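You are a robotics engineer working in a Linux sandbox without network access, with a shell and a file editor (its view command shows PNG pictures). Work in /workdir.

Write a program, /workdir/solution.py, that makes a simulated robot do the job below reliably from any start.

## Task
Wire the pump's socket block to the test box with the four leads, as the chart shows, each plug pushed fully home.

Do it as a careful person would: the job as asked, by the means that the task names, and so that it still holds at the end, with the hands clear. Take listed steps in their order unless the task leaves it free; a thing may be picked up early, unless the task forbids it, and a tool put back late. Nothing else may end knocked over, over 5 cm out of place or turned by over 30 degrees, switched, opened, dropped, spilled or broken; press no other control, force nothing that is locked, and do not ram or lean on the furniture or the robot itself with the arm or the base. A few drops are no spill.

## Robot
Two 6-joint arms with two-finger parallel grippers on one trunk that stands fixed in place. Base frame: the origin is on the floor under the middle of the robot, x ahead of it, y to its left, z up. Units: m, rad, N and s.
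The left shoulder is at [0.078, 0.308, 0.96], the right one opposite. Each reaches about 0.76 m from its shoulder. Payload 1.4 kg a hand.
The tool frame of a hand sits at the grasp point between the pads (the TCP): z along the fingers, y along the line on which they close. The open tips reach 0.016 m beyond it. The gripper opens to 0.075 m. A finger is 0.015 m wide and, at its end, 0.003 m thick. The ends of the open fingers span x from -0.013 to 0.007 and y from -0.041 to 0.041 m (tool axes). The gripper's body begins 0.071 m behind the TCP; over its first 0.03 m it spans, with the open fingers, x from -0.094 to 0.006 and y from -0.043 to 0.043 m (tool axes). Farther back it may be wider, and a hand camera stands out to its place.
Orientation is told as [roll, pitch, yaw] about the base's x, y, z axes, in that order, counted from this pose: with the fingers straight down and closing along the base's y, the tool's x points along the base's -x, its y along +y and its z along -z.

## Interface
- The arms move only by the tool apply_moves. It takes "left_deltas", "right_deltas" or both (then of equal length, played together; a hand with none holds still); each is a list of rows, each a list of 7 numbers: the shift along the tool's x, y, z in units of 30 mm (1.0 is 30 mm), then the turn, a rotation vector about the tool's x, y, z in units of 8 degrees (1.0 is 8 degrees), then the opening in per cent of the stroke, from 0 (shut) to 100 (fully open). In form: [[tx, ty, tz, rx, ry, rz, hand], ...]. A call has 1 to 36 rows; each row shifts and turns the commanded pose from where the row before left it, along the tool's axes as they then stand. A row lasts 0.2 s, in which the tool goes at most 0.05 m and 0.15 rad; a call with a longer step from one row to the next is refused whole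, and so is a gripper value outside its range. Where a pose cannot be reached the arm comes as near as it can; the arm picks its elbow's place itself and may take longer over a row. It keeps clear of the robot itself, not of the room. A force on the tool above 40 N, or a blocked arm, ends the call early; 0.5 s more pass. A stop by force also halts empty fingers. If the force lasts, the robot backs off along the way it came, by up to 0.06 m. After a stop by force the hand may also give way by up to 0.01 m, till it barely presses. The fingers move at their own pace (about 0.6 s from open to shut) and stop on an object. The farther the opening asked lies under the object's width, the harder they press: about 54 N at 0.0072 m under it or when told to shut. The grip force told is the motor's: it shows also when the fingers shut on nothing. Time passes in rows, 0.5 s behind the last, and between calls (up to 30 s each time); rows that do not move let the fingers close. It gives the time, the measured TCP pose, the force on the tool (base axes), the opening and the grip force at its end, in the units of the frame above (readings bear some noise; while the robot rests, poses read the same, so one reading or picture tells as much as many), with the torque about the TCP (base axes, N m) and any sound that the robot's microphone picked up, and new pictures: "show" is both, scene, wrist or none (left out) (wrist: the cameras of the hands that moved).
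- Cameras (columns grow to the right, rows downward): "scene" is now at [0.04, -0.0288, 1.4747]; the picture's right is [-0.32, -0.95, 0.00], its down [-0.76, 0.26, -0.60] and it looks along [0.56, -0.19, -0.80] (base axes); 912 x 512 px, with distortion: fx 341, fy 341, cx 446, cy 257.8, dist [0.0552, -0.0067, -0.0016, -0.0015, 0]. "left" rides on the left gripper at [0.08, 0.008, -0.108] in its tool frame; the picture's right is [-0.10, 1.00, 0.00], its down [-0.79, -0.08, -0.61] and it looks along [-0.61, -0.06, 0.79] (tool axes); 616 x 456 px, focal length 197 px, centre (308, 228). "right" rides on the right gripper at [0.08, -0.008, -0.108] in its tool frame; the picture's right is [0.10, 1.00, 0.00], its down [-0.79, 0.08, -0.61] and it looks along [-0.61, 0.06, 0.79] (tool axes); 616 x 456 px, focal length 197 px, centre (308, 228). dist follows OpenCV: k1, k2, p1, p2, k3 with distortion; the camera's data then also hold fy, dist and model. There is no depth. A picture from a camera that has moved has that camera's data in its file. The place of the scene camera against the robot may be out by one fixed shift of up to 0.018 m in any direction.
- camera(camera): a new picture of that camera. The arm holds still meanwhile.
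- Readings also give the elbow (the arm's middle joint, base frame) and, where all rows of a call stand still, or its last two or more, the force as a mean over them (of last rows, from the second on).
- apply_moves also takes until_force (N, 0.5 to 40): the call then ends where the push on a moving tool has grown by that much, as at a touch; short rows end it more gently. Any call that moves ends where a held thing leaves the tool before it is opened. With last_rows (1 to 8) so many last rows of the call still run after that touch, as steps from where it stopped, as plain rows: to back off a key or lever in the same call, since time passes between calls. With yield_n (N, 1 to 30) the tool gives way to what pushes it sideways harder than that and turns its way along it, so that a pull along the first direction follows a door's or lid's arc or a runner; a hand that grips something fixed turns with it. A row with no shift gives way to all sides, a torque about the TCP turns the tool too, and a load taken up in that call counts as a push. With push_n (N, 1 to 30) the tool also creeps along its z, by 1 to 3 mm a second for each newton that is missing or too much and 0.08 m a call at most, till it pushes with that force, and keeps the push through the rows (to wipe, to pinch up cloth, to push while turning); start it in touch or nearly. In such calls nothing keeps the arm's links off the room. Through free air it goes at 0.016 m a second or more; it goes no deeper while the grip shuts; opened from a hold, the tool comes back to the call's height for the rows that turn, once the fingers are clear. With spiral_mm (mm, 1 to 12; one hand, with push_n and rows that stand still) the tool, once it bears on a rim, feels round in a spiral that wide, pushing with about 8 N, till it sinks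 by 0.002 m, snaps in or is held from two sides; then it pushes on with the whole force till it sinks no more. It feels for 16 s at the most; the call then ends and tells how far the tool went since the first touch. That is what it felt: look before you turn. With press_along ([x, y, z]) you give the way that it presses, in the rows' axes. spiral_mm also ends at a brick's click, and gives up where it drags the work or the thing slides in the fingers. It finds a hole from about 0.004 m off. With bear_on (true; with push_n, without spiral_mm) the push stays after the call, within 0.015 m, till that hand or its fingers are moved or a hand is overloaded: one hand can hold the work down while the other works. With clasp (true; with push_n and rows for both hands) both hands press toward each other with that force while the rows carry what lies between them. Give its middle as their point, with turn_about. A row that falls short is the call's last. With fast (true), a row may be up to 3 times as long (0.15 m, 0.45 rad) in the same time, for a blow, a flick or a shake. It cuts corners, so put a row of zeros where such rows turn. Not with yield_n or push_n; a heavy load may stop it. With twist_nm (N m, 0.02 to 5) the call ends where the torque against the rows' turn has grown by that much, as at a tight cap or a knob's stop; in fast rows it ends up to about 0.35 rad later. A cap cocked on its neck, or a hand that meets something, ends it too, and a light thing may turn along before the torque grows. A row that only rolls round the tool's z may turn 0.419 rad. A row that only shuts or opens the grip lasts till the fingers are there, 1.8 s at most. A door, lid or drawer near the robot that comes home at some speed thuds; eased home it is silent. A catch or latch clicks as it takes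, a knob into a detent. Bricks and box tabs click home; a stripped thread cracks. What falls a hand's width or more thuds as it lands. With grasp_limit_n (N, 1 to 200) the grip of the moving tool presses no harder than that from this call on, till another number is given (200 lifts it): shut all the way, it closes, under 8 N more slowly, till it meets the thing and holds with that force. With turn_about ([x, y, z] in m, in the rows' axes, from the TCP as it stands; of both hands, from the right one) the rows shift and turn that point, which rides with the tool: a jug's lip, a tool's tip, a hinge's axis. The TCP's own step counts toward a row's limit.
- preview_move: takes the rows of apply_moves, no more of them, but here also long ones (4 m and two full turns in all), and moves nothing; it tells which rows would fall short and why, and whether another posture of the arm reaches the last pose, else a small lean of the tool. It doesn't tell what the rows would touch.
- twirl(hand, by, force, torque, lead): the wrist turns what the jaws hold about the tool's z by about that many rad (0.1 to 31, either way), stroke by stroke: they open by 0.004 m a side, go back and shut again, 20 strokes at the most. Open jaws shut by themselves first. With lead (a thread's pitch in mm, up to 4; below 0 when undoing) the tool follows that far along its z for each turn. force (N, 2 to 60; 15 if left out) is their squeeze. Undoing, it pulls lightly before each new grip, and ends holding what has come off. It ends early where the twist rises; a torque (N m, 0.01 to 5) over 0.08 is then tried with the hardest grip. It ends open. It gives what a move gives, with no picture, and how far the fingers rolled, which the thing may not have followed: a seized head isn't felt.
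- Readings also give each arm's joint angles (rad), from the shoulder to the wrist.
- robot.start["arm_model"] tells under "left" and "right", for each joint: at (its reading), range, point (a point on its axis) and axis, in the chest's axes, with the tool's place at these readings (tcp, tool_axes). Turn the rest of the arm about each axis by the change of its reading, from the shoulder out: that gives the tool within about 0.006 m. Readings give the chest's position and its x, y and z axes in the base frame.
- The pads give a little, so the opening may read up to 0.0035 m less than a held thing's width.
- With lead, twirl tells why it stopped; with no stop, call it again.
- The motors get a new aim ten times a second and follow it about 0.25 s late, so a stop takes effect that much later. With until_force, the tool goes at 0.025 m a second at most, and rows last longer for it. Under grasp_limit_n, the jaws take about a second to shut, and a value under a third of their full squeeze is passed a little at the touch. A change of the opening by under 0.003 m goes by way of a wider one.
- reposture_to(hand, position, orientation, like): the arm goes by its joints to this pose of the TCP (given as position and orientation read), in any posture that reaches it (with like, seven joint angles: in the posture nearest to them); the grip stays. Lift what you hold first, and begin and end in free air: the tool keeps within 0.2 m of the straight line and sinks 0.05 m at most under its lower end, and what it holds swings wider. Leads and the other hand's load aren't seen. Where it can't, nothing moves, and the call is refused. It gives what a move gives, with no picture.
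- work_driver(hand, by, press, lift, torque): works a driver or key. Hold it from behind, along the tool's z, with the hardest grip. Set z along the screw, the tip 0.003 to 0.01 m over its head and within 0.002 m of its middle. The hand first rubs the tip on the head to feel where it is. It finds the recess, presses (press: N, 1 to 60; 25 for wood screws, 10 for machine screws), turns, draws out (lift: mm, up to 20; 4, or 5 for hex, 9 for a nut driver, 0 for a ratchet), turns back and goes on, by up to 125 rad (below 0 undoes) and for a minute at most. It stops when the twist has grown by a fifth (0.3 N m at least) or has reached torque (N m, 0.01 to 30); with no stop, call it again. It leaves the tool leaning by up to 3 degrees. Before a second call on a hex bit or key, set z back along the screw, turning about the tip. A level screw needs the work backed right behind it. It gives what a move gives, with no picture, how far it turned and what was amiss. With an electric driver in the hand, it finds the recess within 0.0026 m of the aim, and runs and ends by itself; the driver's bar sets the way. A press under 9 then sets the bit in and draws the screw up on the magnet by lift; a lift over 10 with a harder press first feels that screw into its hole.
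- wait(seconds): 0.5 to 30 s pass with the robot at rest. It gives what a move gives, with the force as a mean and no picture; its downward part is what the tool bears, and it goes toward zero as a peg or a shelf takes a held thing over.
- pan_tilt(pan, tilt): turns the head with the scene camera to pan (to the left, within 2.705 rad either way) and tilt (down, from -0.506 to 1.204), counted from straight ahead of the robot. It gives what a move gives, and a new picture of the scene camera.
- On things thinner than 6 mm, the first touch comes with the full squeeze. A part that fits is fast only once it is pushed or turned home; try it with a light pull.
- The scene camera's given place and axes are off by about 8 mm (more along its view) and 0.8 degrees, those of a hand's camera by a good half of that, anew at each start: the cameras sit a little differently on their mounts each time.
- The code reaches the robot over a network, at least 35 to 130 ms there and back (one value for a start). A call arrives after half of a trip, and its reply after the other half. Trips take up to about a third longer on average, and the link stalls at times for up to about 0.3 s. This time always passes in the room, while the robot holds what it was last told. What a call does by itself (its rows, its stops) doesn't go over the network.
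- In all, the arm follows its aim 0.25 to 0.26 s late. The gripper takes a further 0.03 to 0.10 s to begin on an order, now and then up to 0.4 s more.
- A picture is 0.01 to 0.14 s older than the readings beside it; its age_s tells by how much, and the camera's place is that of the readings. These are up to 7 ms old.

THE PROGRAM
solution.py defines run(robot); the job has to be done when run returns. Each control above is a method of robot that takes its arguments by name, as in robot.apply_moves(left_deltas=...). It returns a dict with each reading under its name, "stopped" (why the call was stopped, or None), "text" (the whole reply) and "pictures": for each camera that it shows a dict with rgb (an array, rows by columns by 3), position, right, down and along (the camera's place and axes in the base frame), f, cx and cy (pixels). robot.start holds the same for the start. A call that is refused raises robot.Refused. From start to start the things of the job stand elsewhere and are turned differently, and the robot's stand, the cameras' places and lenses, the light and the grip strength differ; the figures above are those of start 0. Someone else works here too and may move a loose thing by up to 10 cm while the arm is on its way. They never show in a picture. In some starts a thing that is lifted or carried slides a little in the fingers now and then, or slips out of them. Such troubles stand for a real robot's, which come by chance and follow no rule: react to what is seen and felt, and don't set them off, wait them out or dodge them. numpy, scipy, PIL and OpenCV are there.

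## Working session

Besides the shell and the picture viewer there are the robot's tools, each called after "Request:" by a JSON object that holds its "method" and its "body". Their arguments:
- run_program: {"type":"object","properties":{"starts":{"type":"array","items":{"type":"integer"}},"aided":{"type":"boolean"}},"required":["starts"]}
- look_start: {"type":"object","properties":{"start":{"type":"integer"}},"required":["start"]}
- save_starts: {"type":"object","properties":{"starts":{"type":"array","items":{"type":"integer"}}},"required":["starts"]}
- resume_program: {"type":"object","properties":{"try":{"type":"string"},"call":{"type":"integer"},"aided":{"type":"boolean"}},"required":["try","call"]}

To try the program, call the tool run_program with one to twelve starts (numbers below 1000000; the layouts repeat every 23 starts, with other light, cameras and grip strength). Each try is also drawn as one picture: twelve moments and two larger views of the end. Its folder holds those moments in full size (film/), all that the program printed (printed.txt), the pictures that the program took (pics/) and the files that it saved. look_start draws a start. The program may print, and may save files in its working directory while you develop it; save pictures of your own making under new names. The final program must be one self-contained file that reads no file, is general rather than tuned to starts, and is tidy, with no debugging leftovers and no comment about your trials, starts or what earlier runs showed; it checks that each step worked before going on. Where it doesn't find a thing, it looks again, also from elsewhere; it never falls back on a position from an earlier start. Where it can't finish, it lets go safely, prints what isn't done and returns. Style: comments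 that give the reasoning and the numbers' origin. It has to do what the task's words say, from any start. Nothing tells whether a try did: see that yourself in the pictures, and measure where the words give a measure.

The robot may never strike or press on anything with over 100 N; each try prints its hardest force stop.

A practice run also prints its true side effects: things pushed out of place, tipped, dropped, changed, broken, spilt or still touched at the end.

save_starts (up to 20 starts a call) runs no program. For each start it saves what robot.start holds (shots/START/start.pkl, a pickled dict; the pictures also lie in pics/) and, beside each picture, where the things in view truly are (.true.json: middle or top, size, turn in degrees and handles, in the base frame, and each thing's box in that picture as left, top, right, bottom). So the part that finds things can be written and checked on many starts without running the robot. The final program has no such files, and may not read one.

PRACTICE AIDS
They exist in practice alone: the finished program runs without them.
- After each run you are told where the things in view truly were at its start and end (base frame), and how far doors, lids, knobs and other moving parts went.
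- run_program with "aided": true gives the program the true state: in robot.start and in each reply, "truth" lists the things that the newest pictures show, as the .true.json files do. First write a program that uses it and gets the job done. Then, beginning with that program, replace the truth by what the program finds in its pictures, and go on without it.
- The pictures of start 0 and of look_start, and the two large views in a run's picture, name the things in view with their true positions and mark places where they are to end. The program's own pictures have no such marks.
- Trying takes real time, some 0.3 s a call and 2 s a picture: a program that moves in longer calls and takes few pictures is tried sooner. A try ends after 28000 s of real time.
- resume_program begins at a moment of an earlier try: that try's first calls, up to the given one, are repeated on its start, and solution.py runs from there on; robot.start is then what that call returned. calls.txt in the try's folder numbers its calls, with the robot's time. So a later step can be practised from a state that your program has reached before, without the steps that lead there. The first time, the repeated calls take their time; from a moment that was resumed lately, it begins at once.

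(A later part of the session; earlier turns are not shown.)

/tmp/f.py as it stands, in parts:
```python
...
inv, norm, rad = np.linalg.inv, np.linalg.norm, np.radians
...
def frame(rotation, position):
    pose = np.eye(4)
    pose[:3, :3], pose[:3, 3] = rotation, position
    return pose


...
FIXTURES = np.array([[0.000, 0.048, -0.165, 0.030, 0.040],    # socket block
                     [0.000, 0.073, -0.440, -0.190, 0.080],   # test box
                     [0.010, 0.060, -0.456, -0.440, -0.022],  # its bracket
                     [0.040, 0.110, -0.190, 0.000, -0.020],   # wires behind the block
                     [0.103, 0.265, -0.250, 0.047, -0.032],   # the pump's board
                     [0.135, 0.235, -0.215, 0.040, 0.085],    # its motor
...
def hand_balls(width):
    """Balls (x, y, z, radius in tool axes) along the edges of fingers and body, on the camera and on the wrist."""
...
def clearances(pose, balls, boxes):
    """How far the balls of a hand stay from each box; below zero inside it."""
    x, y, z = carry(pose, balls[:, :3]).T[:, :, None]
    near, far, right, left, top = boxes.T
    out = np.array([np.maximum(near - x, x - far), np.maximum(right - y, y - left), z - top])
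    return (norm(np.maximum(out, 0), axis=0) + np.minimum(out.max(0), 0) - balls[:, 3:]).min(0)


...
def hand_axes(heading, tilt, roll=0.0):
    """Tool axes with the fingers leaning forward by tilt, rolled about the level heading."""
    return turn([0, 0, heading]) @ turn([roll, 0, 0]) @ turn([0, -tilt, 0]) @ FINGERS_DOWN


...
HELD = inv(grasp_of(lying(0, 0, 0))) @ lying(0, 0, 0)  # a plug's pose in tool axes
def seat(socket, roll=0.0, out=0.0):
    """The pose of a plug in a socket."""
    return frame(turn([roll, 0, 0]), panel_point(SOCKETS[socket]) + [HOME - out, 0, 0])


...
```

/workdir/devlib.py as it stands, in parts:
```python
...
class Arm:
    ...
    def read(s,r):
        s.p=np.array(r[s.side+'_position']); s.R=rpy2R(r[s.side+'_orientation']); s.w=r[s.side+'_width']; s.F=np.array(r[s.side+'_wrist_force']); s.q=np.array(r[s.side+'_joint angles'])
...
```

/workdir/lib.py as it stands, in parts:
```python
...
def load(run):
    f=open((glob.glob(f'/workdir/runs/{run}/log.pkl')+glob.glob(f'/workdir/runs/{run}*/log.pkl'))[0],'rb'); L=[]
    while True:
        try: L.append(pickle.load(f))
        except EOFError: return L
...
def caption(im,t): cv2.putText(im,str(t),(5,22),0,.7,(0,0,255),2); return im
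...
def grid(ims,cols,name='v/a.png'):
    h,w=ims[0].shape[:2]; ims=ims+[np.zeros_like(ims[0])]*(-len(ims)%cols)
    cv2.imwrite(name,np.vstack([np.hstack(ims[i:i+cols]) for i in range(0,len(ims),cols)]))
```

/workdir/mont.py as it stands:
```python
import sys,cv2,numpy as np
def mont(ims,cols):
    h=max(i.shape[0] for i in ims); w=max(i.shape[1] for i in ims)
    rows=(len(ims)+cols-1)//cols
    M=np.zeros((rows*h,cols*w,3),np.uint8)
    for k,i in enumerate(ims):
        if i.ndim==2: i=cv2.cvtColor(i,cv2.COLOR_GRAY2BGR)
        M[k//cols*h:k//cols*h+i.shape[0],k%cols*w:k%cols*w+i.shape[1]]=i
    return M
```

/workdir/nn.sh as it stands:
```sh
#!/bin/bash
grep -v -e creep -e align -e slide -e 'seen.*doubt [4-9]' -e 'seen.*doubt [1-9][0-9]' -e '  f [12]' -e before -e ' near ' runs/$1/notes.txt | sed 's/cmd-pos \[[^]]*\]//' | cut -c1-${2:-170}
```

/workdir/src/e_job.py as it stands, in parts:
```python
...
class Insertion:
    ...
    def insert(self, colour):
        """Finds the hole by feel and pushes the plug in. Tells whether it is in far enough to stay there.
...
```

View /workdir/v/a.png

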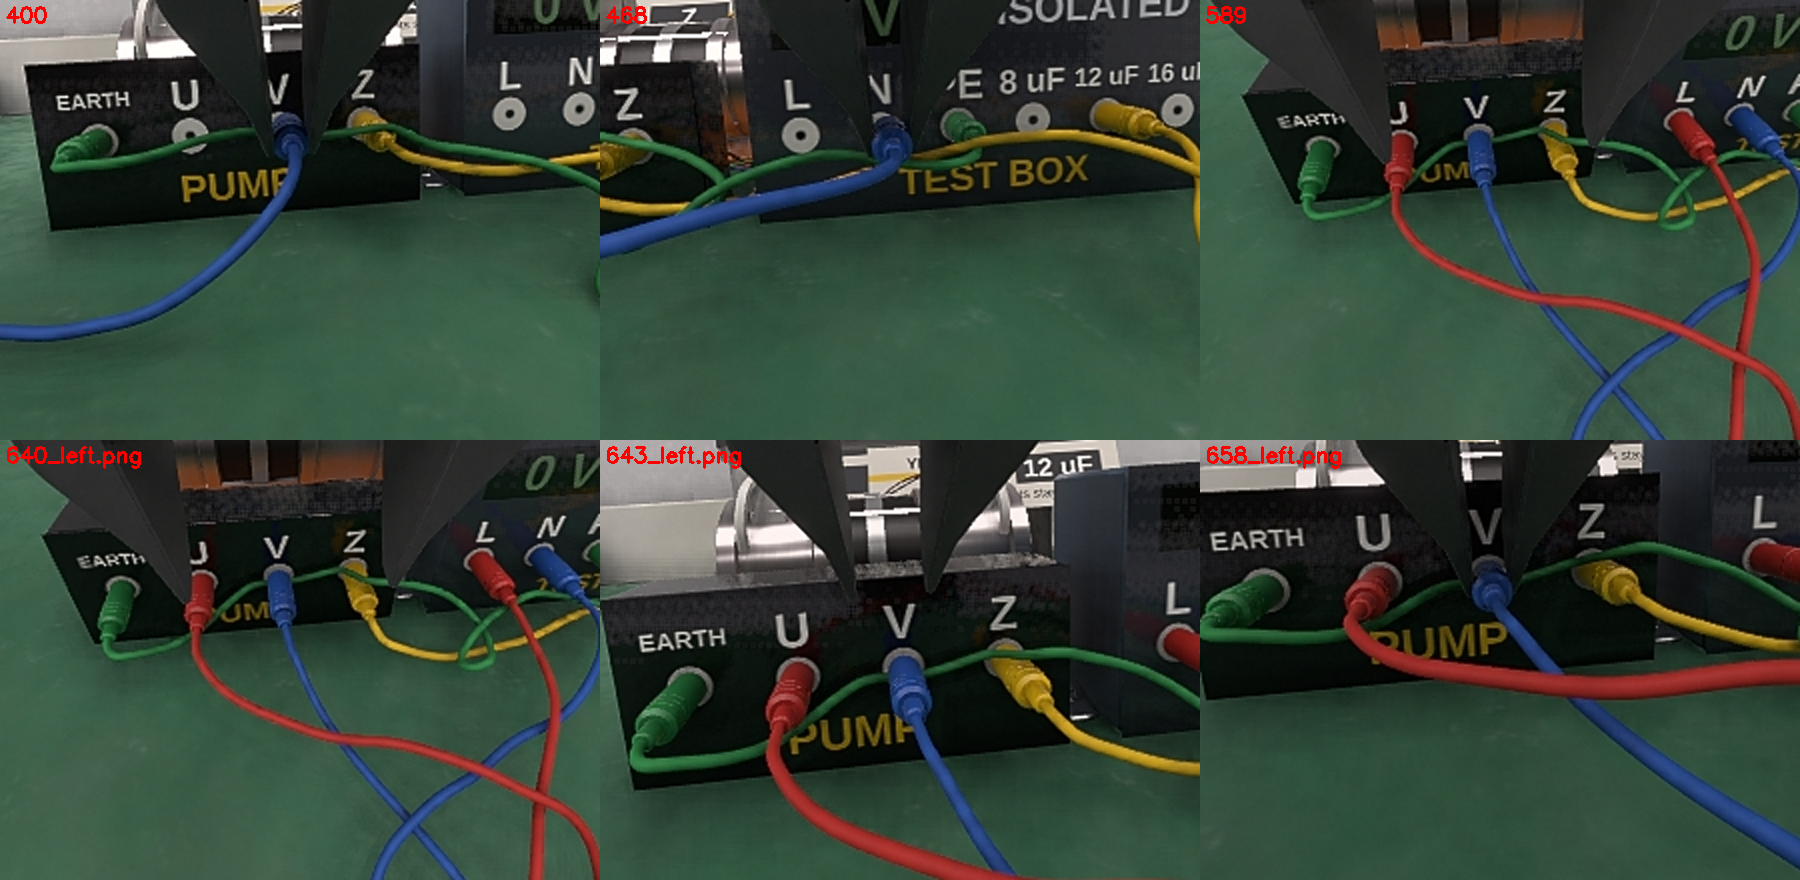

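```bash
cd /workdir; ./nn.sh 026_start55 150 | grep -E '==|FORCED|EMUL|do |pressed|LOST' | head -50; python3 - <<'E'
import sys; sys.path.insert(0,'/workdir')
from lib import *
ims=[]
for f in '174_left 187_left 220_left 241_left 270_right 321_right 392_right 405_right 416_right'.split():
    ims.append(caption(cv2.imread(f'runs/026_start55/pics/{f}.png')[::-1,::-1].copy(),f))
grid(ims,3)
E
```

```text
66 == green EARTH
69   do drag -1.45 left ['(-88,-11,-43 h42)', '(-86,-9,-25 h42)', '(-143,129,-25 h8)']
93 == green EARTH
96   do fit_plug 0.00 left ['(1,107,-38 h7)', '(-9,106,-26 h7)']
114   FORCED PUT BACK
124 == green EARTH
127   do fit_plug 1.00 left ['(-26,85,-38 h-17)', '(-36,88,-26 h-17)']
167    pressed [13.9  0.3 -2.5] True
170 == green PE
173   do fit_plug 0.00 left ['(-82,54,-38 h19)', '(-92,51,-26 h19)']
209    pressed [12.7  0.4 -3.7] True
212 == yellow 12 uF
218   do fit_plug 0.00 right ['(171,-477,-38 h4)', '(161,-479,-26 h14)']
258    pressed [12.7  0.3  1.3] True
261 == yellow Z
265   do fit_plug 0.00 right ['(175,-536,-38 h5)', '(165,-537,-26 h5)']
284   EMULATED DROP row 1 of 4 ['send', 'move', '_log_move', 'touch', 'insert', '_forced'] (-43,-135,15 h0)
287    LOST
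290 == yellow Z
296   do fit_plug 0.00 right ['(-55,-140,-38 h73)', '(-60,-149,-26 h53)']
314   FORCED PUT BACK
324 == yellow Z
330   do fit_plug 0.00 right ['(-78,-140,-38 h46)', '(-84,-148,-26 h56)']
373    pressed [13.2  0.3 -1.3] True
376 == blue V
382   do fit_plug 0.00 left ['(165,252,-38 h-2)', '(155,253,-26 h-2)']
421    pressed [8.9 0.3 2.2] False
424 == again V 0.006
445 == blue N
449   do fit_plug 0.00 left ['(168,173,-38 h26)', '(158,169,-26 h26)']
490    pressed [13.8  0.3 -2.2] True
493 == red L
499   do fit_plug 0.00 right ['(127,-634,-38 h5)', '(117,-635,-26 h5)']
534    pressed [11.8  0.4  2.8] True
537 == red U
541   do fit_plug 0.00 right ['(117,-559,-38 h-48)', '(109,-554,-26 h-28)']
578    pressed [9.2 0.1 2.6] True
589 == again V 0.002462946728424971
```

View /workdir/v/a.png

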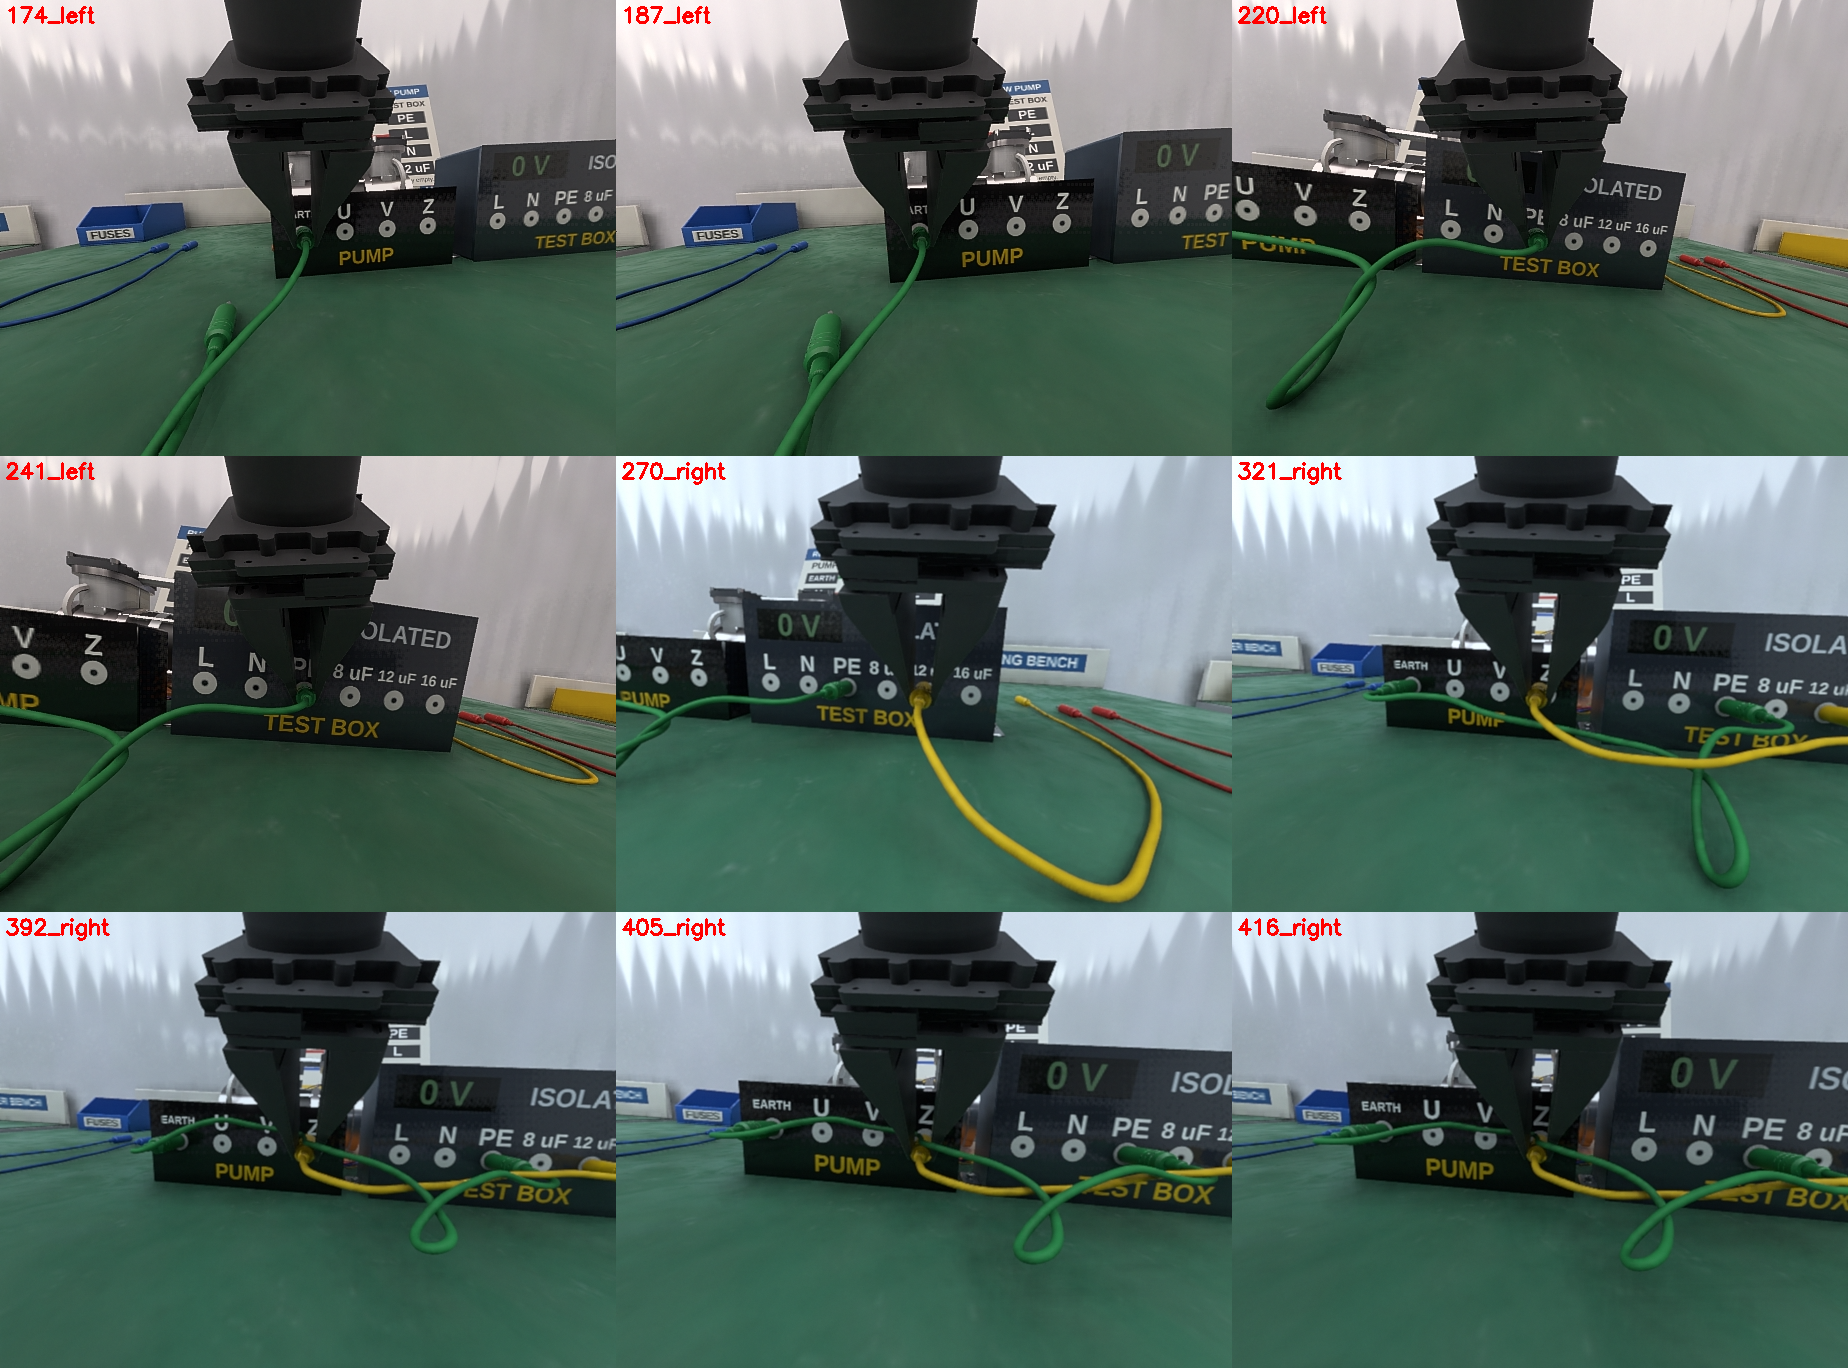

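```bash
cd /workdir; for s in 63 66 51 60 64; do echo "--- $s"; ./nn.sh 026_start$s 160 | grep -E '==|FORCED|EMUL|in hand|touch|8 N|pressed|LOST|again|snap| n [0-9]' | grep -B6 -A4 -E 'False|NOT IN' | grep -v '^--'; done | cut -c1-140 | head -150
```

```text
--- 63
101       ! ['heard: snap', 'stopped in row 11 (right hand): the arm was blocked; the commanded pose is now the measured one']
107    pressed [12.9  0.1  1. ] True
110 == yellow Z
133    in hand [-2.6 -0.3 -6.1] 0.83 ahead -5.2 true (-49.0,-138.1,8.0 t91) rel (-2.8,-5.6,0.6)
140    touch [ 0.3 -0.1  2.9] true (-28.0,-141.1,0.0 t90) rel (-3.6,-5.8,0.3)
145    8 N [ 5.2 -0.1  2.8] true (-23.0,-140.1,0.0 t91) rel (-3.5,-4.9,0.6)
155    pressed [11.4  0.   2.7] False
158 == again Z 0.006
179    again -0.0 pos [ -29.5 -134.3   12.9]   F [-5.   2.9  0.4] w 0.012
182 == blue V
203   FORCED PUT BACK
213 == blue V
236    in hand [-1.   1.3 -7.2] 0.73 ahead -0.2 true (-43.0,-98.5,9.0 t84) rel (4.5,-5.0,2.4)
241    touch [-0.8  0.2  3.8] true (-26.0,-94.5,3.0 t84) rel (4.5,-4.7,2.6)
247    8 N [2.7 0.2 3.6] true (-23.0,-94.5,2.0 t84) rel (4.0,-4.7,1.9)
256    pressed [6.5 0.2 3.3] False
259 == again V 0.006
270       ! ['heard: snap']
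275    again 3.8 pos [-27.4 -89.5  10.3]   F [-7.8  3.2  3.8] w 0.0118
278 == blue N
540    in hand [-0.9  5.  -1.6] 0.76 ahead -2.8 true (-44.0,-46.2,3.0 t78) rel (-8.9,-4.9,3.8)
546    touch [6.3 4.5 5.9] true (-29.0,-45.4,5.0 t76) rel (-8.1,-4.6,3.4)
554    8 N [  6.6   0.9 -11.9] true (-29.0,-49.4,-13.0 t76) rel (-8.5,-5.0,3.3)
557    in hand [-1.   4.8 -1.8] 0.75 ahead -2.8 true (-49.0,-51.2,5.0 t77) rel (-8.7,-4.5,3.4)
563    touch [ 6.3 -2.   8.2] true (-29.0,-51.2,8.0 t77) rel (-8.1,-4.2,4.1)
568    8 N [ 9.2 -0.2  6.6] true (-26.0,-50.4,6.0 t77) rel (-8.1,-5.0,3.8)
577    pressed [ 7.1 -0.   5.6] False
580 == again U 0.006
598       ! ['heard: snap', 'stopped in row 10 (left hand): the arm was blocked; the commanded pose is now the measured one']
603    again 5.8 pos [-25.9 -44.6  12.1]   F [-7.   1.   4.1] w 0.0119
606 == green EARTH
--- 66
294    pressed [11.4  0.   2.4] True
297 == yellow Z
318 == yellow Z
342    in hand [-1.6  0.9 -9.7] 0.83 ahead -4.8 true (-46.0,-133.4,12.0 t97) rel (-0.1,-0.6,3.2)
349    touch [-4.4 -0.8  0.8] true (-29.0,-136.5,-1.0 t96) rel (0.3,-0.6,3.9)
355    8 N [-0.9 -0.2 -0.4] true (-25.0,-135.2,-3.0 t97) rel (0.7,0.0,3.8)
364    pressed [ 8.5 -0.1 -0.1] False
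367 == again Z 0.006
381       ! ['heard: snap', 'stopped in row 7 (left hand): the arm was blocked; the commanded pose is now the measured one']
386    again 3.2 pos [ -28.1 -134.3   11.3]   F [-5.8  4.5  0.8] w 0.0119
389 == blue V
420 == blue V
445   FORCED PUT BACK
455 == blue V
474    in hand [-1.1  2.9 -9.6] 0.74 ahead -7.4 true (-45.0,-96.8,13.0 t83) rel (-5.7,-1.9,4.3)
480    touch [1.3 0.2 5. ] true (-26.9,-91.9,3.0 t82) rel (-5.8,-2.2,3.7)
485    8 N [5.1 0.2 4.7] true (-23.0,-91.8,3.0 t83) rel (-5.7,-1.8,4.4)
494    pressed [5.6 0.1 4.5] NOT IN
497    in hand [-0.2  3.3 -8.6] 0.74 ahead -7.4 true (-42.0,-96.6,6.0 t84) rel (-6.7,-1.8,3.8)
502    touch [-1.3 -4.5  9.4] true (-30.0,-95.8,8.0 t83) rel (-6.2,-1.5,4.3)
508    8 N [2.7 0.3 4.9] true (-26.0,-91.8,3.0 t83) rel (-6.2,-2.1,4.0)
517    pressed [8.7 0.1 4.5] False
520 == again V 0.006
529       ! ['heard: snap']
534    again 5.4 pos [-23.7 -89.8  13. ]   F [-4.9  2.3  2.4] w 0.012
537 == blue N
630    pressed [12.1  0.3  3.9] True
633 == red U
656    in hand [ 0.2  0.4 -8.7] 0.83 ahead -0.2 true (-33.0,-48.2,9.0 t96) rel (17.6,-1.7,2.5)
664    touch [-1.6  0.6  5.4] true (-14.0,-45.2,3.0 t95) rel (17.1,-0.8,2.6)
671    8 N [ 2.3 -0.4  0.6] true (-9.0,-47.2,-3.0 t96) rel (18.0,-1.7,2.1)
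680       ! ['heard: snap']
681    pressed [11.8 -0.2  0.9] False
684 == again U 0.006
704    again -0.5 pos [-31.5 -44.2   8.6]   F [-1.4 -1.8  2. ] w 0.0116
717 == again U 0.000441732097547054
734    again 0.1 pos [-26.  -44.6  11.1]   F [-8.9  2.1  4.6] w 0.0116
--- 51
486    in hand [-2.6  2.  -7.4] 0.86 ahead -2.9 true (-45.9,-253.4,9.0 t97) rel (1.6,3.4,3.0)
494    touch [-4.4 -5.   0.6] true (-29.9,-256.3,-3.0 t97) rel (1.4,3.5,2.6)
497    8 N [-4.3  1.  -7.2] true (-29.9,-251.4,-11.0 t97) rel (1.3,2.8,2.4)
500    in hand [-0.3  2.4 -1.4] 0.90 ahead -2.9 true (-48.9,-249.3,-1.0 t98) rel (1.1,3.1,3.2)
509    touch [-4.2 -2.4  6.7] true (-29.9,-254.3,6.0 t97) rel (1.5,3.0,2.3)
516    8 N [-0.1  0.2 -2.6] true (-25.9,-251.3,-3.0 t98) rel (1.3,3.6,3.2)
527    pressed [ 8.7  0.3 -2.4] False
530 == again N 0.006
544       ! ['heard: snap', 'stopped in row 9 (right hand): the arm was blocked; the commanded pose is now the measured one']
549    again 4.8 pos [ -26.3 -255.1   10. ]   F [-6.9 -1.3  5.1] w 0.0124
552 == red L
--- 60
376 == blue N
388 == blue N
418 == blue N
442    in hand [-3.2  3.  -8.1] 0.87 ahead -2.0 true (-53.8,-251.8,12.0 t102) rel (-6.3,4.9,5.7)
447    touch [4.3 0.7 5.8] true (-28.8,-249.8,3.0 t102) rel (-5.5,4.5,5.0)
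453    8 N [ 7.6  0.4 -2.6] true (-25.8,-249.6,-5.0 t102) rel (-5.8,5.0,5.8)
463    pressed [ 7.2  0.1 -2.6] False
466 == again N 0.006
479       ! ['heard: snap', 'stopped in row 9 (right hand): the arm was blocked; the commanded pose is now the measured one']
484    again 6.5 pos [ -23.9 -254.7   10.3]   F [-5.3 -1.5  3.6] w 0.0117
487 == red L
--- 64
438    in hand [-2.   1.  -4.4] 0.74 ahead -5.3 true (-47.0,-257.4,2.0 t85) rel (-3.1,-7.1,3.2)
445    touch [-2.2 -2.6 11.4] true (-30.0,-264.2,12.0 t84) rel (-3.1,-6.8,3.0)
451    8 N [ -2.    2.8 -18.8] true (-30.0,-259.4,-19.0 t84) rel (-3.4,-7.1,2.5)
454    in hand [-1.9  0.9 -4.4] 0.74 ahead -5.3 true (-48.0,-258.4,4.0 t84) rel (-3.1,-6.7,2.3)
459    touch [-2.2 -0.3  8.2] true (-30.0,-262.2,9.0 t84) rel (-3.1,-7.2,2.9)
466    8 N [4.5 0.5 2.1] true (-23.0,-261.4,2.0 t85) rel (-2.9,-6.5,2.7)
476    pressed [9.5 0.4 1.9] False
479 == again N 0.006
491       ! ['heard: snap', 'stopped in row 8 (right hand): the arm was blocked; the commanded pose is now the measured one']
496    again 4.3 pos [ -26.9 -255.2   10.8]   F [-6.9 -1.5  5.4] w 0.0118
499 == red L
```

```bash
cd /workdir; for s in 49 52; do echo "--- $s"; ./nn.sh 026_start$s 220 | grep -B7 -A4 -i -E 'force on|40 N|above' ; done
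```

```text
--- 49
412 == yellow Z
414 view right (-100,-455,140 h-0)
415    seen yellow (-134,-396,-38 h1) 0.86 6 doubt 0.0
415    orders [0.1] [0.1] []
415    truth (-133,-398,-39 h0 t90) (-16,-375,0 h1 t90)
415   do fit_plug 0.00 right ['(-134,-396,-38 h1)', '(-144,-396,-26 h1)']
418    hover (-133,-397,-38 h2) 0.85 truth (-133,-398,-39 h0 t90) (-16,-375,0 h1 t90)
421       ! ['stopped in row 5 (right hand): the force on the tool passed its limit at 40 N (the readings are from after the stop); the commanded pose is now the me']
421    down pos [-149.7 -394.7  -26.3]  goal-pos [ 6.2 -2.5  0.5 -0.2 -1.2 -0.7] F [-2.9  0.   4.7] w 0.0259
422    shut pos [-149.2 -395.5  -26.2]   F [-0.5  0.4 -0.6] w 0.012
427    carried True pos [ -98.9 -131.4   46.1]   F [-2.9 -4.1 -0.6] w 0.012
431    in hand [-0.4 -1.6 -5.7] 0.80 ahead 5.9 true (-52.0,-133.1,5.0 t90) rel (7.5,-0.4,1.0)
--- 52
284    seen yellow (-92,-504,-38 h-0) 0.86 11 doubt 0.0
284    orders [0.] [0.] []
284    truth (-16,-379,0 h0 t90) (-92,-510,-38 h-1 t90)
284   do fit_plug 0.00 right ['(-92,-504,-38 h-0)', '(-102,-504,-26 h-0)']
287    hover (-92,-503,-38 h-0) 0.86 truth (-16,-379,0 h0 t90) (-92,-510,-38 h-1 t90)
290    down pos [-103.  -501.   -26.6]  goal-pos [ 0.9 -2.3  0.8 -0.3 -0.1 -0.3] F [-9.   2.7 17.6] w 0.0256
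291    eased pos [-102.9 -501.   -26.6]  goal-pos [ 0.9 -2.3  0.8 -0.3  0.  -0.3] F [-8.   1.8 14.9] w 0.0256
292       ! ['stopped in row 1 (right hand): the force on the tool passed its limit at 40 N (the readings are from after the stop); the commanded pose is now the me']
292    MISSED pos [-102.  -503.6  -26.5]   F [ 1.3 -0.9  0.3] w 0.015
295 == yellow Z
297 view right (-100,-455,140 h-0)
298    seen yellow (-91,-504,-38 h-1) 0.87 10 doubt 0.0
```

```bash
cd /workdir; cat > t61.py <<'E'
import glob,re,numpy as np,sys
R=[]
for d in sorted(sum([glob.glob(f'runs/{a}*') for a in sys.argv[1:]],[])):
    L=open(d+'/notes.txt').read().split('\n'); near=None
    for i,l in enumerate(L):
        v=[np.array([float(x) for x in m.split()]) for m in re.findall(r'\[([-\d. e]+)\]',l)] if ' pos [' in l else None
        if ' near pos' in l: near=v
        if ' down pos' in l:
            stop='limit' in L[i-1] or any('limit' in x for x in L[i+1:i+3])
            R.append((v[0][0],v[0][1],v[0][2],v[2][2],v[1][2],v[3][2],v[3][2]-near[3][2],near[2][2],stop,float(l.split()[-1])))
R=np.array(R); np.set_printoptions(precision=1,suppress=True,linewidth=200)
for lo,hi in ((-200,-130),(-130,-100),(-100,-70),(-70,-30),(-30,30),(30,100),(100,300)):
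    S=R[(R[:,0]>lo)&(R[:,0]<=hi)]
    if len(S): print(lo,hi,len(S),'goal-pos z',np.percentile(S[:,3],[0,10,50,90,100]),'cmd-pos z',np.percentile(S[:,4],[0,50,100]),'Fz',np.percentile(S[:,5],[10,50,90,100]),'stops',S[:,8].sum())
print(R[(R[:,5]>11)|(R[:,8]>0)])
E
python3 t61.py 022 023 024 025 026
```

```text
-200 -130 39 goal-pos z [-3.4 -0.3  0.7  1.5  2. ] cmd-pos z [-17.9 -10.8   0. ] Fz [ 5.4  7.8 10.3 20.3] stops 1.0
-130 -100 54 goal-pos z [-2.6 -0.4  0.7  1.3  6.3] cmd-pos z [-20.2 -10.3  -4.8] Fz [ 5.   7.5 13.9 20.7] stops 1.0
-100 -70 88 goal-pos z [-2.4 -0.4  0.5  1.6  4.7] cmd-pos z [-19.6 -11.6  -5.9] Fz [ 4.6  6.6  9.  19.7] stops 1.0
-70 -30 128 goal-pos z [-15.2  -0.5   0.4   1.3   2. ] cmd-pos z [-30.1 -13.3  -7.7] Fz [ 4.7  6.2 10.3 20.5] stops 1.0
-30 30 155 goal-pos z [-1.9 -0.7  0.4  1.2  1.7] cmd-pos z [-22.9 -14.2  -9.3] Fz [ 4.4  5.9  8.5 12. ] stops 0.0
30 100 223 goal-pos z [-5.8 -0.8  0.5  1.3  3.1] cmd-pos z [-26.5 -16.7 -10.8] Fz [3.4 4.9 6.5 7.9] stops 0.0
100 300 150 goal-pos z [-2.3 -0.7  0.8  1.7  2.7] cmd-pos z [-31.7 -20.6 -14.2] Fz [2.9 4.2 5.5 7.2] stops 0.0
[[ -60.3   83.9  -26.4    0.6  -11.9   11.5    8.2    1.6    0.     0.1]
 [ -46.7  155.6  -24.    -1.8  -14.3   11.8    8.3    0.2    0.     0. ]
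 [ -35.1 -433.2   -9.9  -15.2  -30.1   20.5   14.4   -2.6    1.     0.1]
 [ -68.  -490.7  -25.8   -0.   -12.7   12.8    9.2    2.7    0.     0.1]
 [-136.5 -302.5  -27.8    2.   -10.1   18.    21.4    1.     0.     0.1]
 [ -96.8 -431.2  -26.5    0.7   -9.5   13.5   16.1    1.4    1.     0.1]
 [ -62.7 -501.6  -27.     1.2  -10.6   13.1   15.7    0.1    0.     0. ]
 [ -48.1 -549.6  -26.2    0.4  -14.2   13.7   10.7    2.1    0.     0. ]
 [ -54.9  180.9  -25.8   -0.   -12.9   11.6    8.8    1.5    0.     0. ]
 [ -46.5  158.8  -25.3   -0.5  -13.8   13.6   10.7    1.6    0.     0. ]
 [ -59.9 -510.2  -26.2    0.4  -13.7   15.1   18.7    1.5    0.     0. ]
 [-149.7 -394.7  -26.3    0.5    0.     4.7    0.6    1.9    1.     0. ]
 [-117.   148.8  -26.2    0.4   -8.    14.    10.6   -0.6    0.     0. ]
 [-103.  -501.   -26.6    0.8   -9.1   17.6   14.3    2.3    1.     0. ]
 [ -80.1   91.2  -24.7   -1.1  -14.1   19.7   23.7    2.6    0.     0. ]
 [-101.8 -496.6  -26.1    0.3   -8.3   13.5   16.     2.4    0.     0. ]
 [-114.6 -500.7  -26.6    0.8   -9.2   14.6   18.9   -0.8    0.     0. ]
 [-134.4   48.2  -26.6    0.8   -8.2   20.3   16.8    2.2    0.     0. ]
 [ -53.4  164.9  -26.3    0.5  -13.    16.1   19.6   -2.1    0.     0. ]
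 [-106.2  109.9  -26.     0.2   -9.    17.9   21.3    1.3    0.     0. ]
 [ -97.9   97.4  -26.8    1.    -7.8   11.5    9.5   -0.6    0.     0. ]
 [ -11.7 -692.   -24.9   -0.9  -21.4   12.    15.1    3.1    0.     0. ]
 [ -98.3 -448.2  -25.2    0.1  -12.5   12.3    9.8    1.3    0.     0. ]
 [-128.1 -445.   -26.     0.2  -10.    20.7   23.1   -0.2    0.     0. ]
 [ -90.2   81.4  -27.3    1.5  -11.5   13.8   10.5    2.     0.     0. ]
 [ -92.7 -512.   -23.4   -2.4  -10.8   16.2   13.7   -1.5    0.     0. ]
 [-100.6 -523.1  -26.     0.2   -8.8   14.4   11.6    0.     0.     0. ]]
```

```bash
cd /workdir; grep -n "" runs/026_start47/notes.txt | awk -F: '{print $2":"$3$4}' | awk '/== green PE/{f=1} /== yellow/{f=0} f' | grep -v -e align -e creep -e 'seen' | cut -c1-230 | tail -32; grep "seated PE" runs/026_start47/notes.txt
```

```text
161 == green PE:
163 view left (-100,45,140 h-0):
164    orders [0.] [0.] []:
164    truth (57,128,-38 h0 t90) (-16,-0,0 h0 t90):
164   do fit_plug 0.60 left ['(63,126,-38 h2)', '(53,126,-26 h2)']:
168    hover (59,127,-38 h-0) 0.82 truth (57,128,-38 h0 t90) (-16,-0,0 h0 t90):
170    near pos [ 47.  126.3 -12.2] cmd-pos [-4.   3.6 -9.1  0.4  0.6 -0.8] goal-pos [ 2.2  0.2  2.4  0.2 -0.4 -0.3] F [ 0.1 -1.   2.7] w 0.0258:
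171    down pos [ 47.5 125.7 -26.8] cmd-pos [ -5.5   4.4 -12.5   0.5   0.8  -0.5] goal-pos [ 1.6  0.9  1.   0.3 -0.3 -0. ] F [-0.8 -0.1  5. ] w 0.0258:
172    shut pos [ 48.7 127.1 -27. ] cmd-pos [ -6.7   2.9 -12.4   0.4   1.1  -0.5]  F [-1.  -1.1  4. ] w 0.0123:
179    carried True pos [ -89.9 -292.1   47.7] cmd-pos [ -2.8  -0.  -11.3   0.1   0.3   0.5]  F [0.8 0.8 1.3] w 0.0123:
183    in hand [-2.1 -2.3  3.7] 0.72 ahead 0.4 true (-53.0,-292.3,8.0 t90) rel (-0.4,0.2,1.1):
185       before [-5.6 -0.6  5.6]:
191    touch [ 1.2 -2.7  6.4] true (-30.0,-292.3,11.0 t90) rel (-0.8,0.2,1.9):
192       slide [-0.1 -0.7  2.3]:
193       slide [ 0.2 -0.8 -0.1]:
194       slide [ 2.4  0.2 -5.2]:
195       slide [ 2.8  0.2 -5.4]:
198    8 N [ 5.3  0.3 -4.3] true (-26.0,-295.4,0.0 t90) rel (-0.9,0.2,1.5):
200    f 17 pos [ -26.4 -286.5    8.3] cmd-pos [ 92.   43.8  61.   -5.1 -12.9  15.1]  F [-18.5   7.   -0.9] w 0.0123:
202    f 20 pos [ -23.  -284.9    8.4] cmd-pos [111.7  58.   72.3  -5.7 -15.   17.7]  F [-24.5   3.9  -1.5] w 0.0123:
203    f 22 pos [ -21.4 -284.     8.4] cmd-pos [124.7  66.8  84.1  -6.2 -17.1  19.2]  F [-33.5   9.4  -0.6] w 0.0123:
204    f 24 pos [ -19.2 -283.3    8.4] cmd-pos [136.1  78.5  93.2  -6.8 -18.8  21. ]  F [-38.1   9.5  -0.2] w 0.0123:
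205       ! ['heard: snap', 'stopped in row 3 (left hand) the arm was blocked (hand on something outside); the commanded pose is now the measured one']
205    f 24 pos [ -27.5 -291.2    8.9] cmd-pos [0. 0. 0. 0. 0. 0.]  F [-0.2 -1.1  0.1] w 0.0123:
207    f 20 pos [ -20.8 -284.7    8.6] cmd-pos [110.9  54.8  74.5  -6.  -15.3  17.4]  F [-27.6   4.2  -1.2] w 0.0123:
210    pressed [12.4  0.6 -4. ] True:
647    seated PE [4.] 0.78 truth (-18,-295,0 h-1 t90) (-16,-0,0 h0 t90)
647    seated PE [0.6] 0.80 truth (-18,-295,0 h-1 t90) (-16,-0,0 h0 t90)
```

```bash
cd /workdir; grep -h "blocked (" runs/02[2-6]*/notes.txt | sed 's/.*blocked (/(/' | cut -c1-40 | sort | uniq -c; grep -l "hand on" runs/02[2-6]*/notes.txt; cat > t62.py <<'E'
# per insertion on the test box: roll, ahead, end position
from lib import *
import re
for d in sorted(sum([glob.glob(f'runs/{a}*') for a in sys.argv[1:]],[])):
    L=load(d[5:]); N=open(d+'/notes.txt').read().split('\n'); foul=''
    for l in N:
        m=re.match(r'(\d+) == (\w+) (.*)',l)
        if m: what=m[2]+' '+m[3][:5]
        if ' do fit' in l: side=l.split()[4]
        if 'in hand' in l:
            n=int(l.split()[0]); o=L[n][2][side+'_orientation']; ahead=l.split('ahead')[1].split()[0]; rel=l.split('rel')[-1] if 'rel' in l else ''
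            R=Rotation.from_euler('xyz',o).as_matrix(); roll=np.degrees(np.arctan2(R[2,1],R[1,1])); foul=''; F=[]
        if 'hand on' in l: foul='FOUL'
        m=re.match(r'\d+\s+f (\d+) pos \[\s*(\S+).*F \[\s*(\S+)',l)
        if m: F.append(f'{m[1]}:{m[2]}/{m[3]}')
        if ' pressed' in l and abs(roll)>24: print(d[5:],what,side,'roll %.0f'%roll,'ahead',ahead,rel,l.split('pressed')[1],foul,' '.join(F))
E
python3 t62.py 024 025 026 | cut -c1-220
```

```text
      7 (hand on something outside); the command
runs/022_start16/notes.txt
runs/023_start9/notes.txt
runs/024_start42/notes.txt
runs/026_start47/notes.txtTraceback (most recent call last):
  File "/workdir/t62.py", line 11, in <module>
    n=int(l.split()[0]); o=L[n][2][side+'_orientation']; ahead=l.split('ahead')[1].split()[0]; rel=l.split('rel')[-1] if 'rel' in l else ''
                           ~~~~~~~^^^^^^^^^^^^^^^^^^^^^
KeyError: 'left_orientation'
```

```bash
cd /workdir; sed -i "s/n=int(l.split()\[0\]); o=L\[n\]\[2\]\[side+'_orientation'\]/n=int(l.split()[0]); o=[r for _,_,r in L[n-3:n+1] if side+'_orientation' in r][-1][side+'_orientation']/" t62.py; python3 t62.py 022 023 024 025 026 | cut -c1-200 > /tmp/o.txt; wc -l /tmp/o.txt; awk '{for(i=1;i<=NF;i++) if($i=="roll") print $3,$(i-1),int($(i+1)/5+($(i+1)>0?.5:-.5))*5}' /tmp/o.txt | sort | uniq -c; grep -E "FOUL|False" /tmp/o.txt; grep "green PE" /tmp/o.txt | grep -E "^02[56]"
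```

```text
15 /tmp/o.txt
      1 N left -30
      3 N left -35
      4 PE left -30
      2 PE left -35
      2 PE left -45
      3 PE left -50
022_start16 green PE left roll -49 ahead -0.9  (4.4,-5.0,0.8)  [13.8  0.5 -1.1] True FOUL 17:-37.3/-0.7 20:-32.2/-1. 22:-31.1/-3.4
022_start16 blue N left roll -34 ahead -0.2  (15.7,-5.6,0.5)  [ 9.4  0.7 -3.5] False  17:-29.9/-18.9 20:-34.1/-2.1 22:-34.4/-2.2 24:-33.3/-2.9 24:-33.5/-2.2
024_start42 green PE left roll -47 ahead -2.4  (1.3,-4.2,-0.1)  [12.5  0.3 -0.8] True FOUL 17:-33.2/-2.5 20:-29.3/-1.1 22:-28.8/-3.4 24:-27.8/-1.5
026_start47 green PE left roll -31 ahead 0.4  (-0.4,0.2,1.1)  [12.4  0.6 -4. ] True FOUL 17:-26.4/-18.5 20:-23./-24.5 22:-21.4/-33.5 24:-19.2/-38.1 24:-27.5/-0.2 20:-20.8/-27.6
025_start119 green PE left roll -32 ahead -1.1   [13.7  0.4 -1.5] True  17:-29./0.3 20:-28.4/-1.2 22:-27.9/-1.5
025_start131 green PE left roll -49 ahead 2.9   [13.8  0.2 -0.8] True  17:-35.1/-1.2 20:-32.6/-1.9 22:-32.6/-3.8
025_start134 green PE left roll -47 ahead 4.1   [13.9  0.4  1.4] True  17:-44.9/-2.1 20:-40.3/-2. 20:-39.9/-3.1 22:-39.4/-3.3
026_start47 green PE left roll -31 ahead 0.4  (-0.4,0.2,1.1)  [12.4  0.6 -4. ] True FOUL 17:-26.4/-18.5 20:-23./-24.5 22:-21.4/-33.5 24:-19.2/-38.1 24:-27.5/-0.2 20:-20.8/-27.6
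```

```bash
cd /workdir; grep -B12 -A4 "hand on" runs/023_start9/notes.txt | grep -v -e align -e seated | cut -c1-200; python3 - <<'E'
import sys; sys.path.insert(0,'/workdir')
from lib import *
for roll in (0,10,20,25,30,35,45,55):
    out=[]
    for tilt in (44,42,40):
        h=seat('PE',-rad(roll))@inv(HELD); h=frame(hand_axes(0,rad(tilt),-rad(roll)),h[:3,3])
        out.append(clearances(h,hand_balls(0.012),FIXTURES[:2]).min()*1000)
    print(roll,np.array(out),h[:3,3]*1000)
E
```

```text
536    in hand [-0.2  5.6 -2.3] 0.79 ahead -1.5 true (-49.1,-259.2,14.0 t75) rel (-0.3,-1.6,8.6)
537       before [-5.8  1.2  5.8]
539       creep [12.3  0.  11.6]
540       creep [15.1 -1.4  9.9]
541       creep [15.3 -1.2  7.1]
542    touch [15.6 -0.5  7.8] true (-13.1,-257.1,11.0 t75) rel (-0.2,-1.7,9.1)
543       slide [17.6 -0.1  3.1]
546    8 N [19.   0.3  3.2] true (-10.1,-256.1,6.0 t75) rel (-0.7,-1.3,8.6)
548    f 17 pos [ -15.2 -251.3   10.1] cmd-pos [ 84.9  20.9  53.6  -6.6 -14.8  10.7]  F [-18.2   4.5   0.6] w 0.0121 sq 54.7
550       ! ['stopped in row 2 (left hand): the arm was blocked (hand on something outside); the commanded pose is now the measured one']
550    f 20 pos [ -15.3 -254.6    9.8] cmd-pos [0. 0. 0. 0. 0. 0.]  F [ 1.2 -3.5 -0.1] w 0.0121 sq 54.2
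552    f 22 pos [ -10.4 -248.5   10.4] cmd-pos [108.   32.8  76.   -7.9 -20.1  14.5]  F [-30.    8.3  -1.2] w 0.0121 sq 54.8
554       ! ['stopped in row 2 (left hand): the arm was blocked (hand on something outside); the commanded pose is now the measured one']
554    f 24 pos [ -14.3 -253.9    9.7] cmd-pos [0. 0. 0. 0. 0. 0.]  F [-2.4  2.2 -1. ] w 0.0121 sq 54.5
556    f 24 pos [  -9.9 -248.1   10.6] cmd-pos [114.1  34.8  84.9  -9.  -22.2  15.8]  F [-29.1   7.9  -0.7] w 0.0122 sq 54.8
559    pressed [6.6 0.4 2.7] False
0 [10.63  8.53  6.03] [ -26.03 -295.     12.2 ]
10 [10.02  7.5   5.  ] [ -26.03 -292.88   12.01]
20 [9.89 6.85 3.87] [ -26.03 -290.83   11.46]
25 [9.29 6.26 3.26] [ -26.03 -289.84   11.06]
30 [8.54 4.97 1.46] [ -26.03 -288.9    10.57]
35 [8.51 4.97 1.46] [ -26.03 -288.      9.99]
45 [ 7.77  3.69 -0.32] [ -26.03 -286.37    8.63]
55 [ 7.73  3.68 -0.34] [ -26.03 -285.01    7.  ]
```

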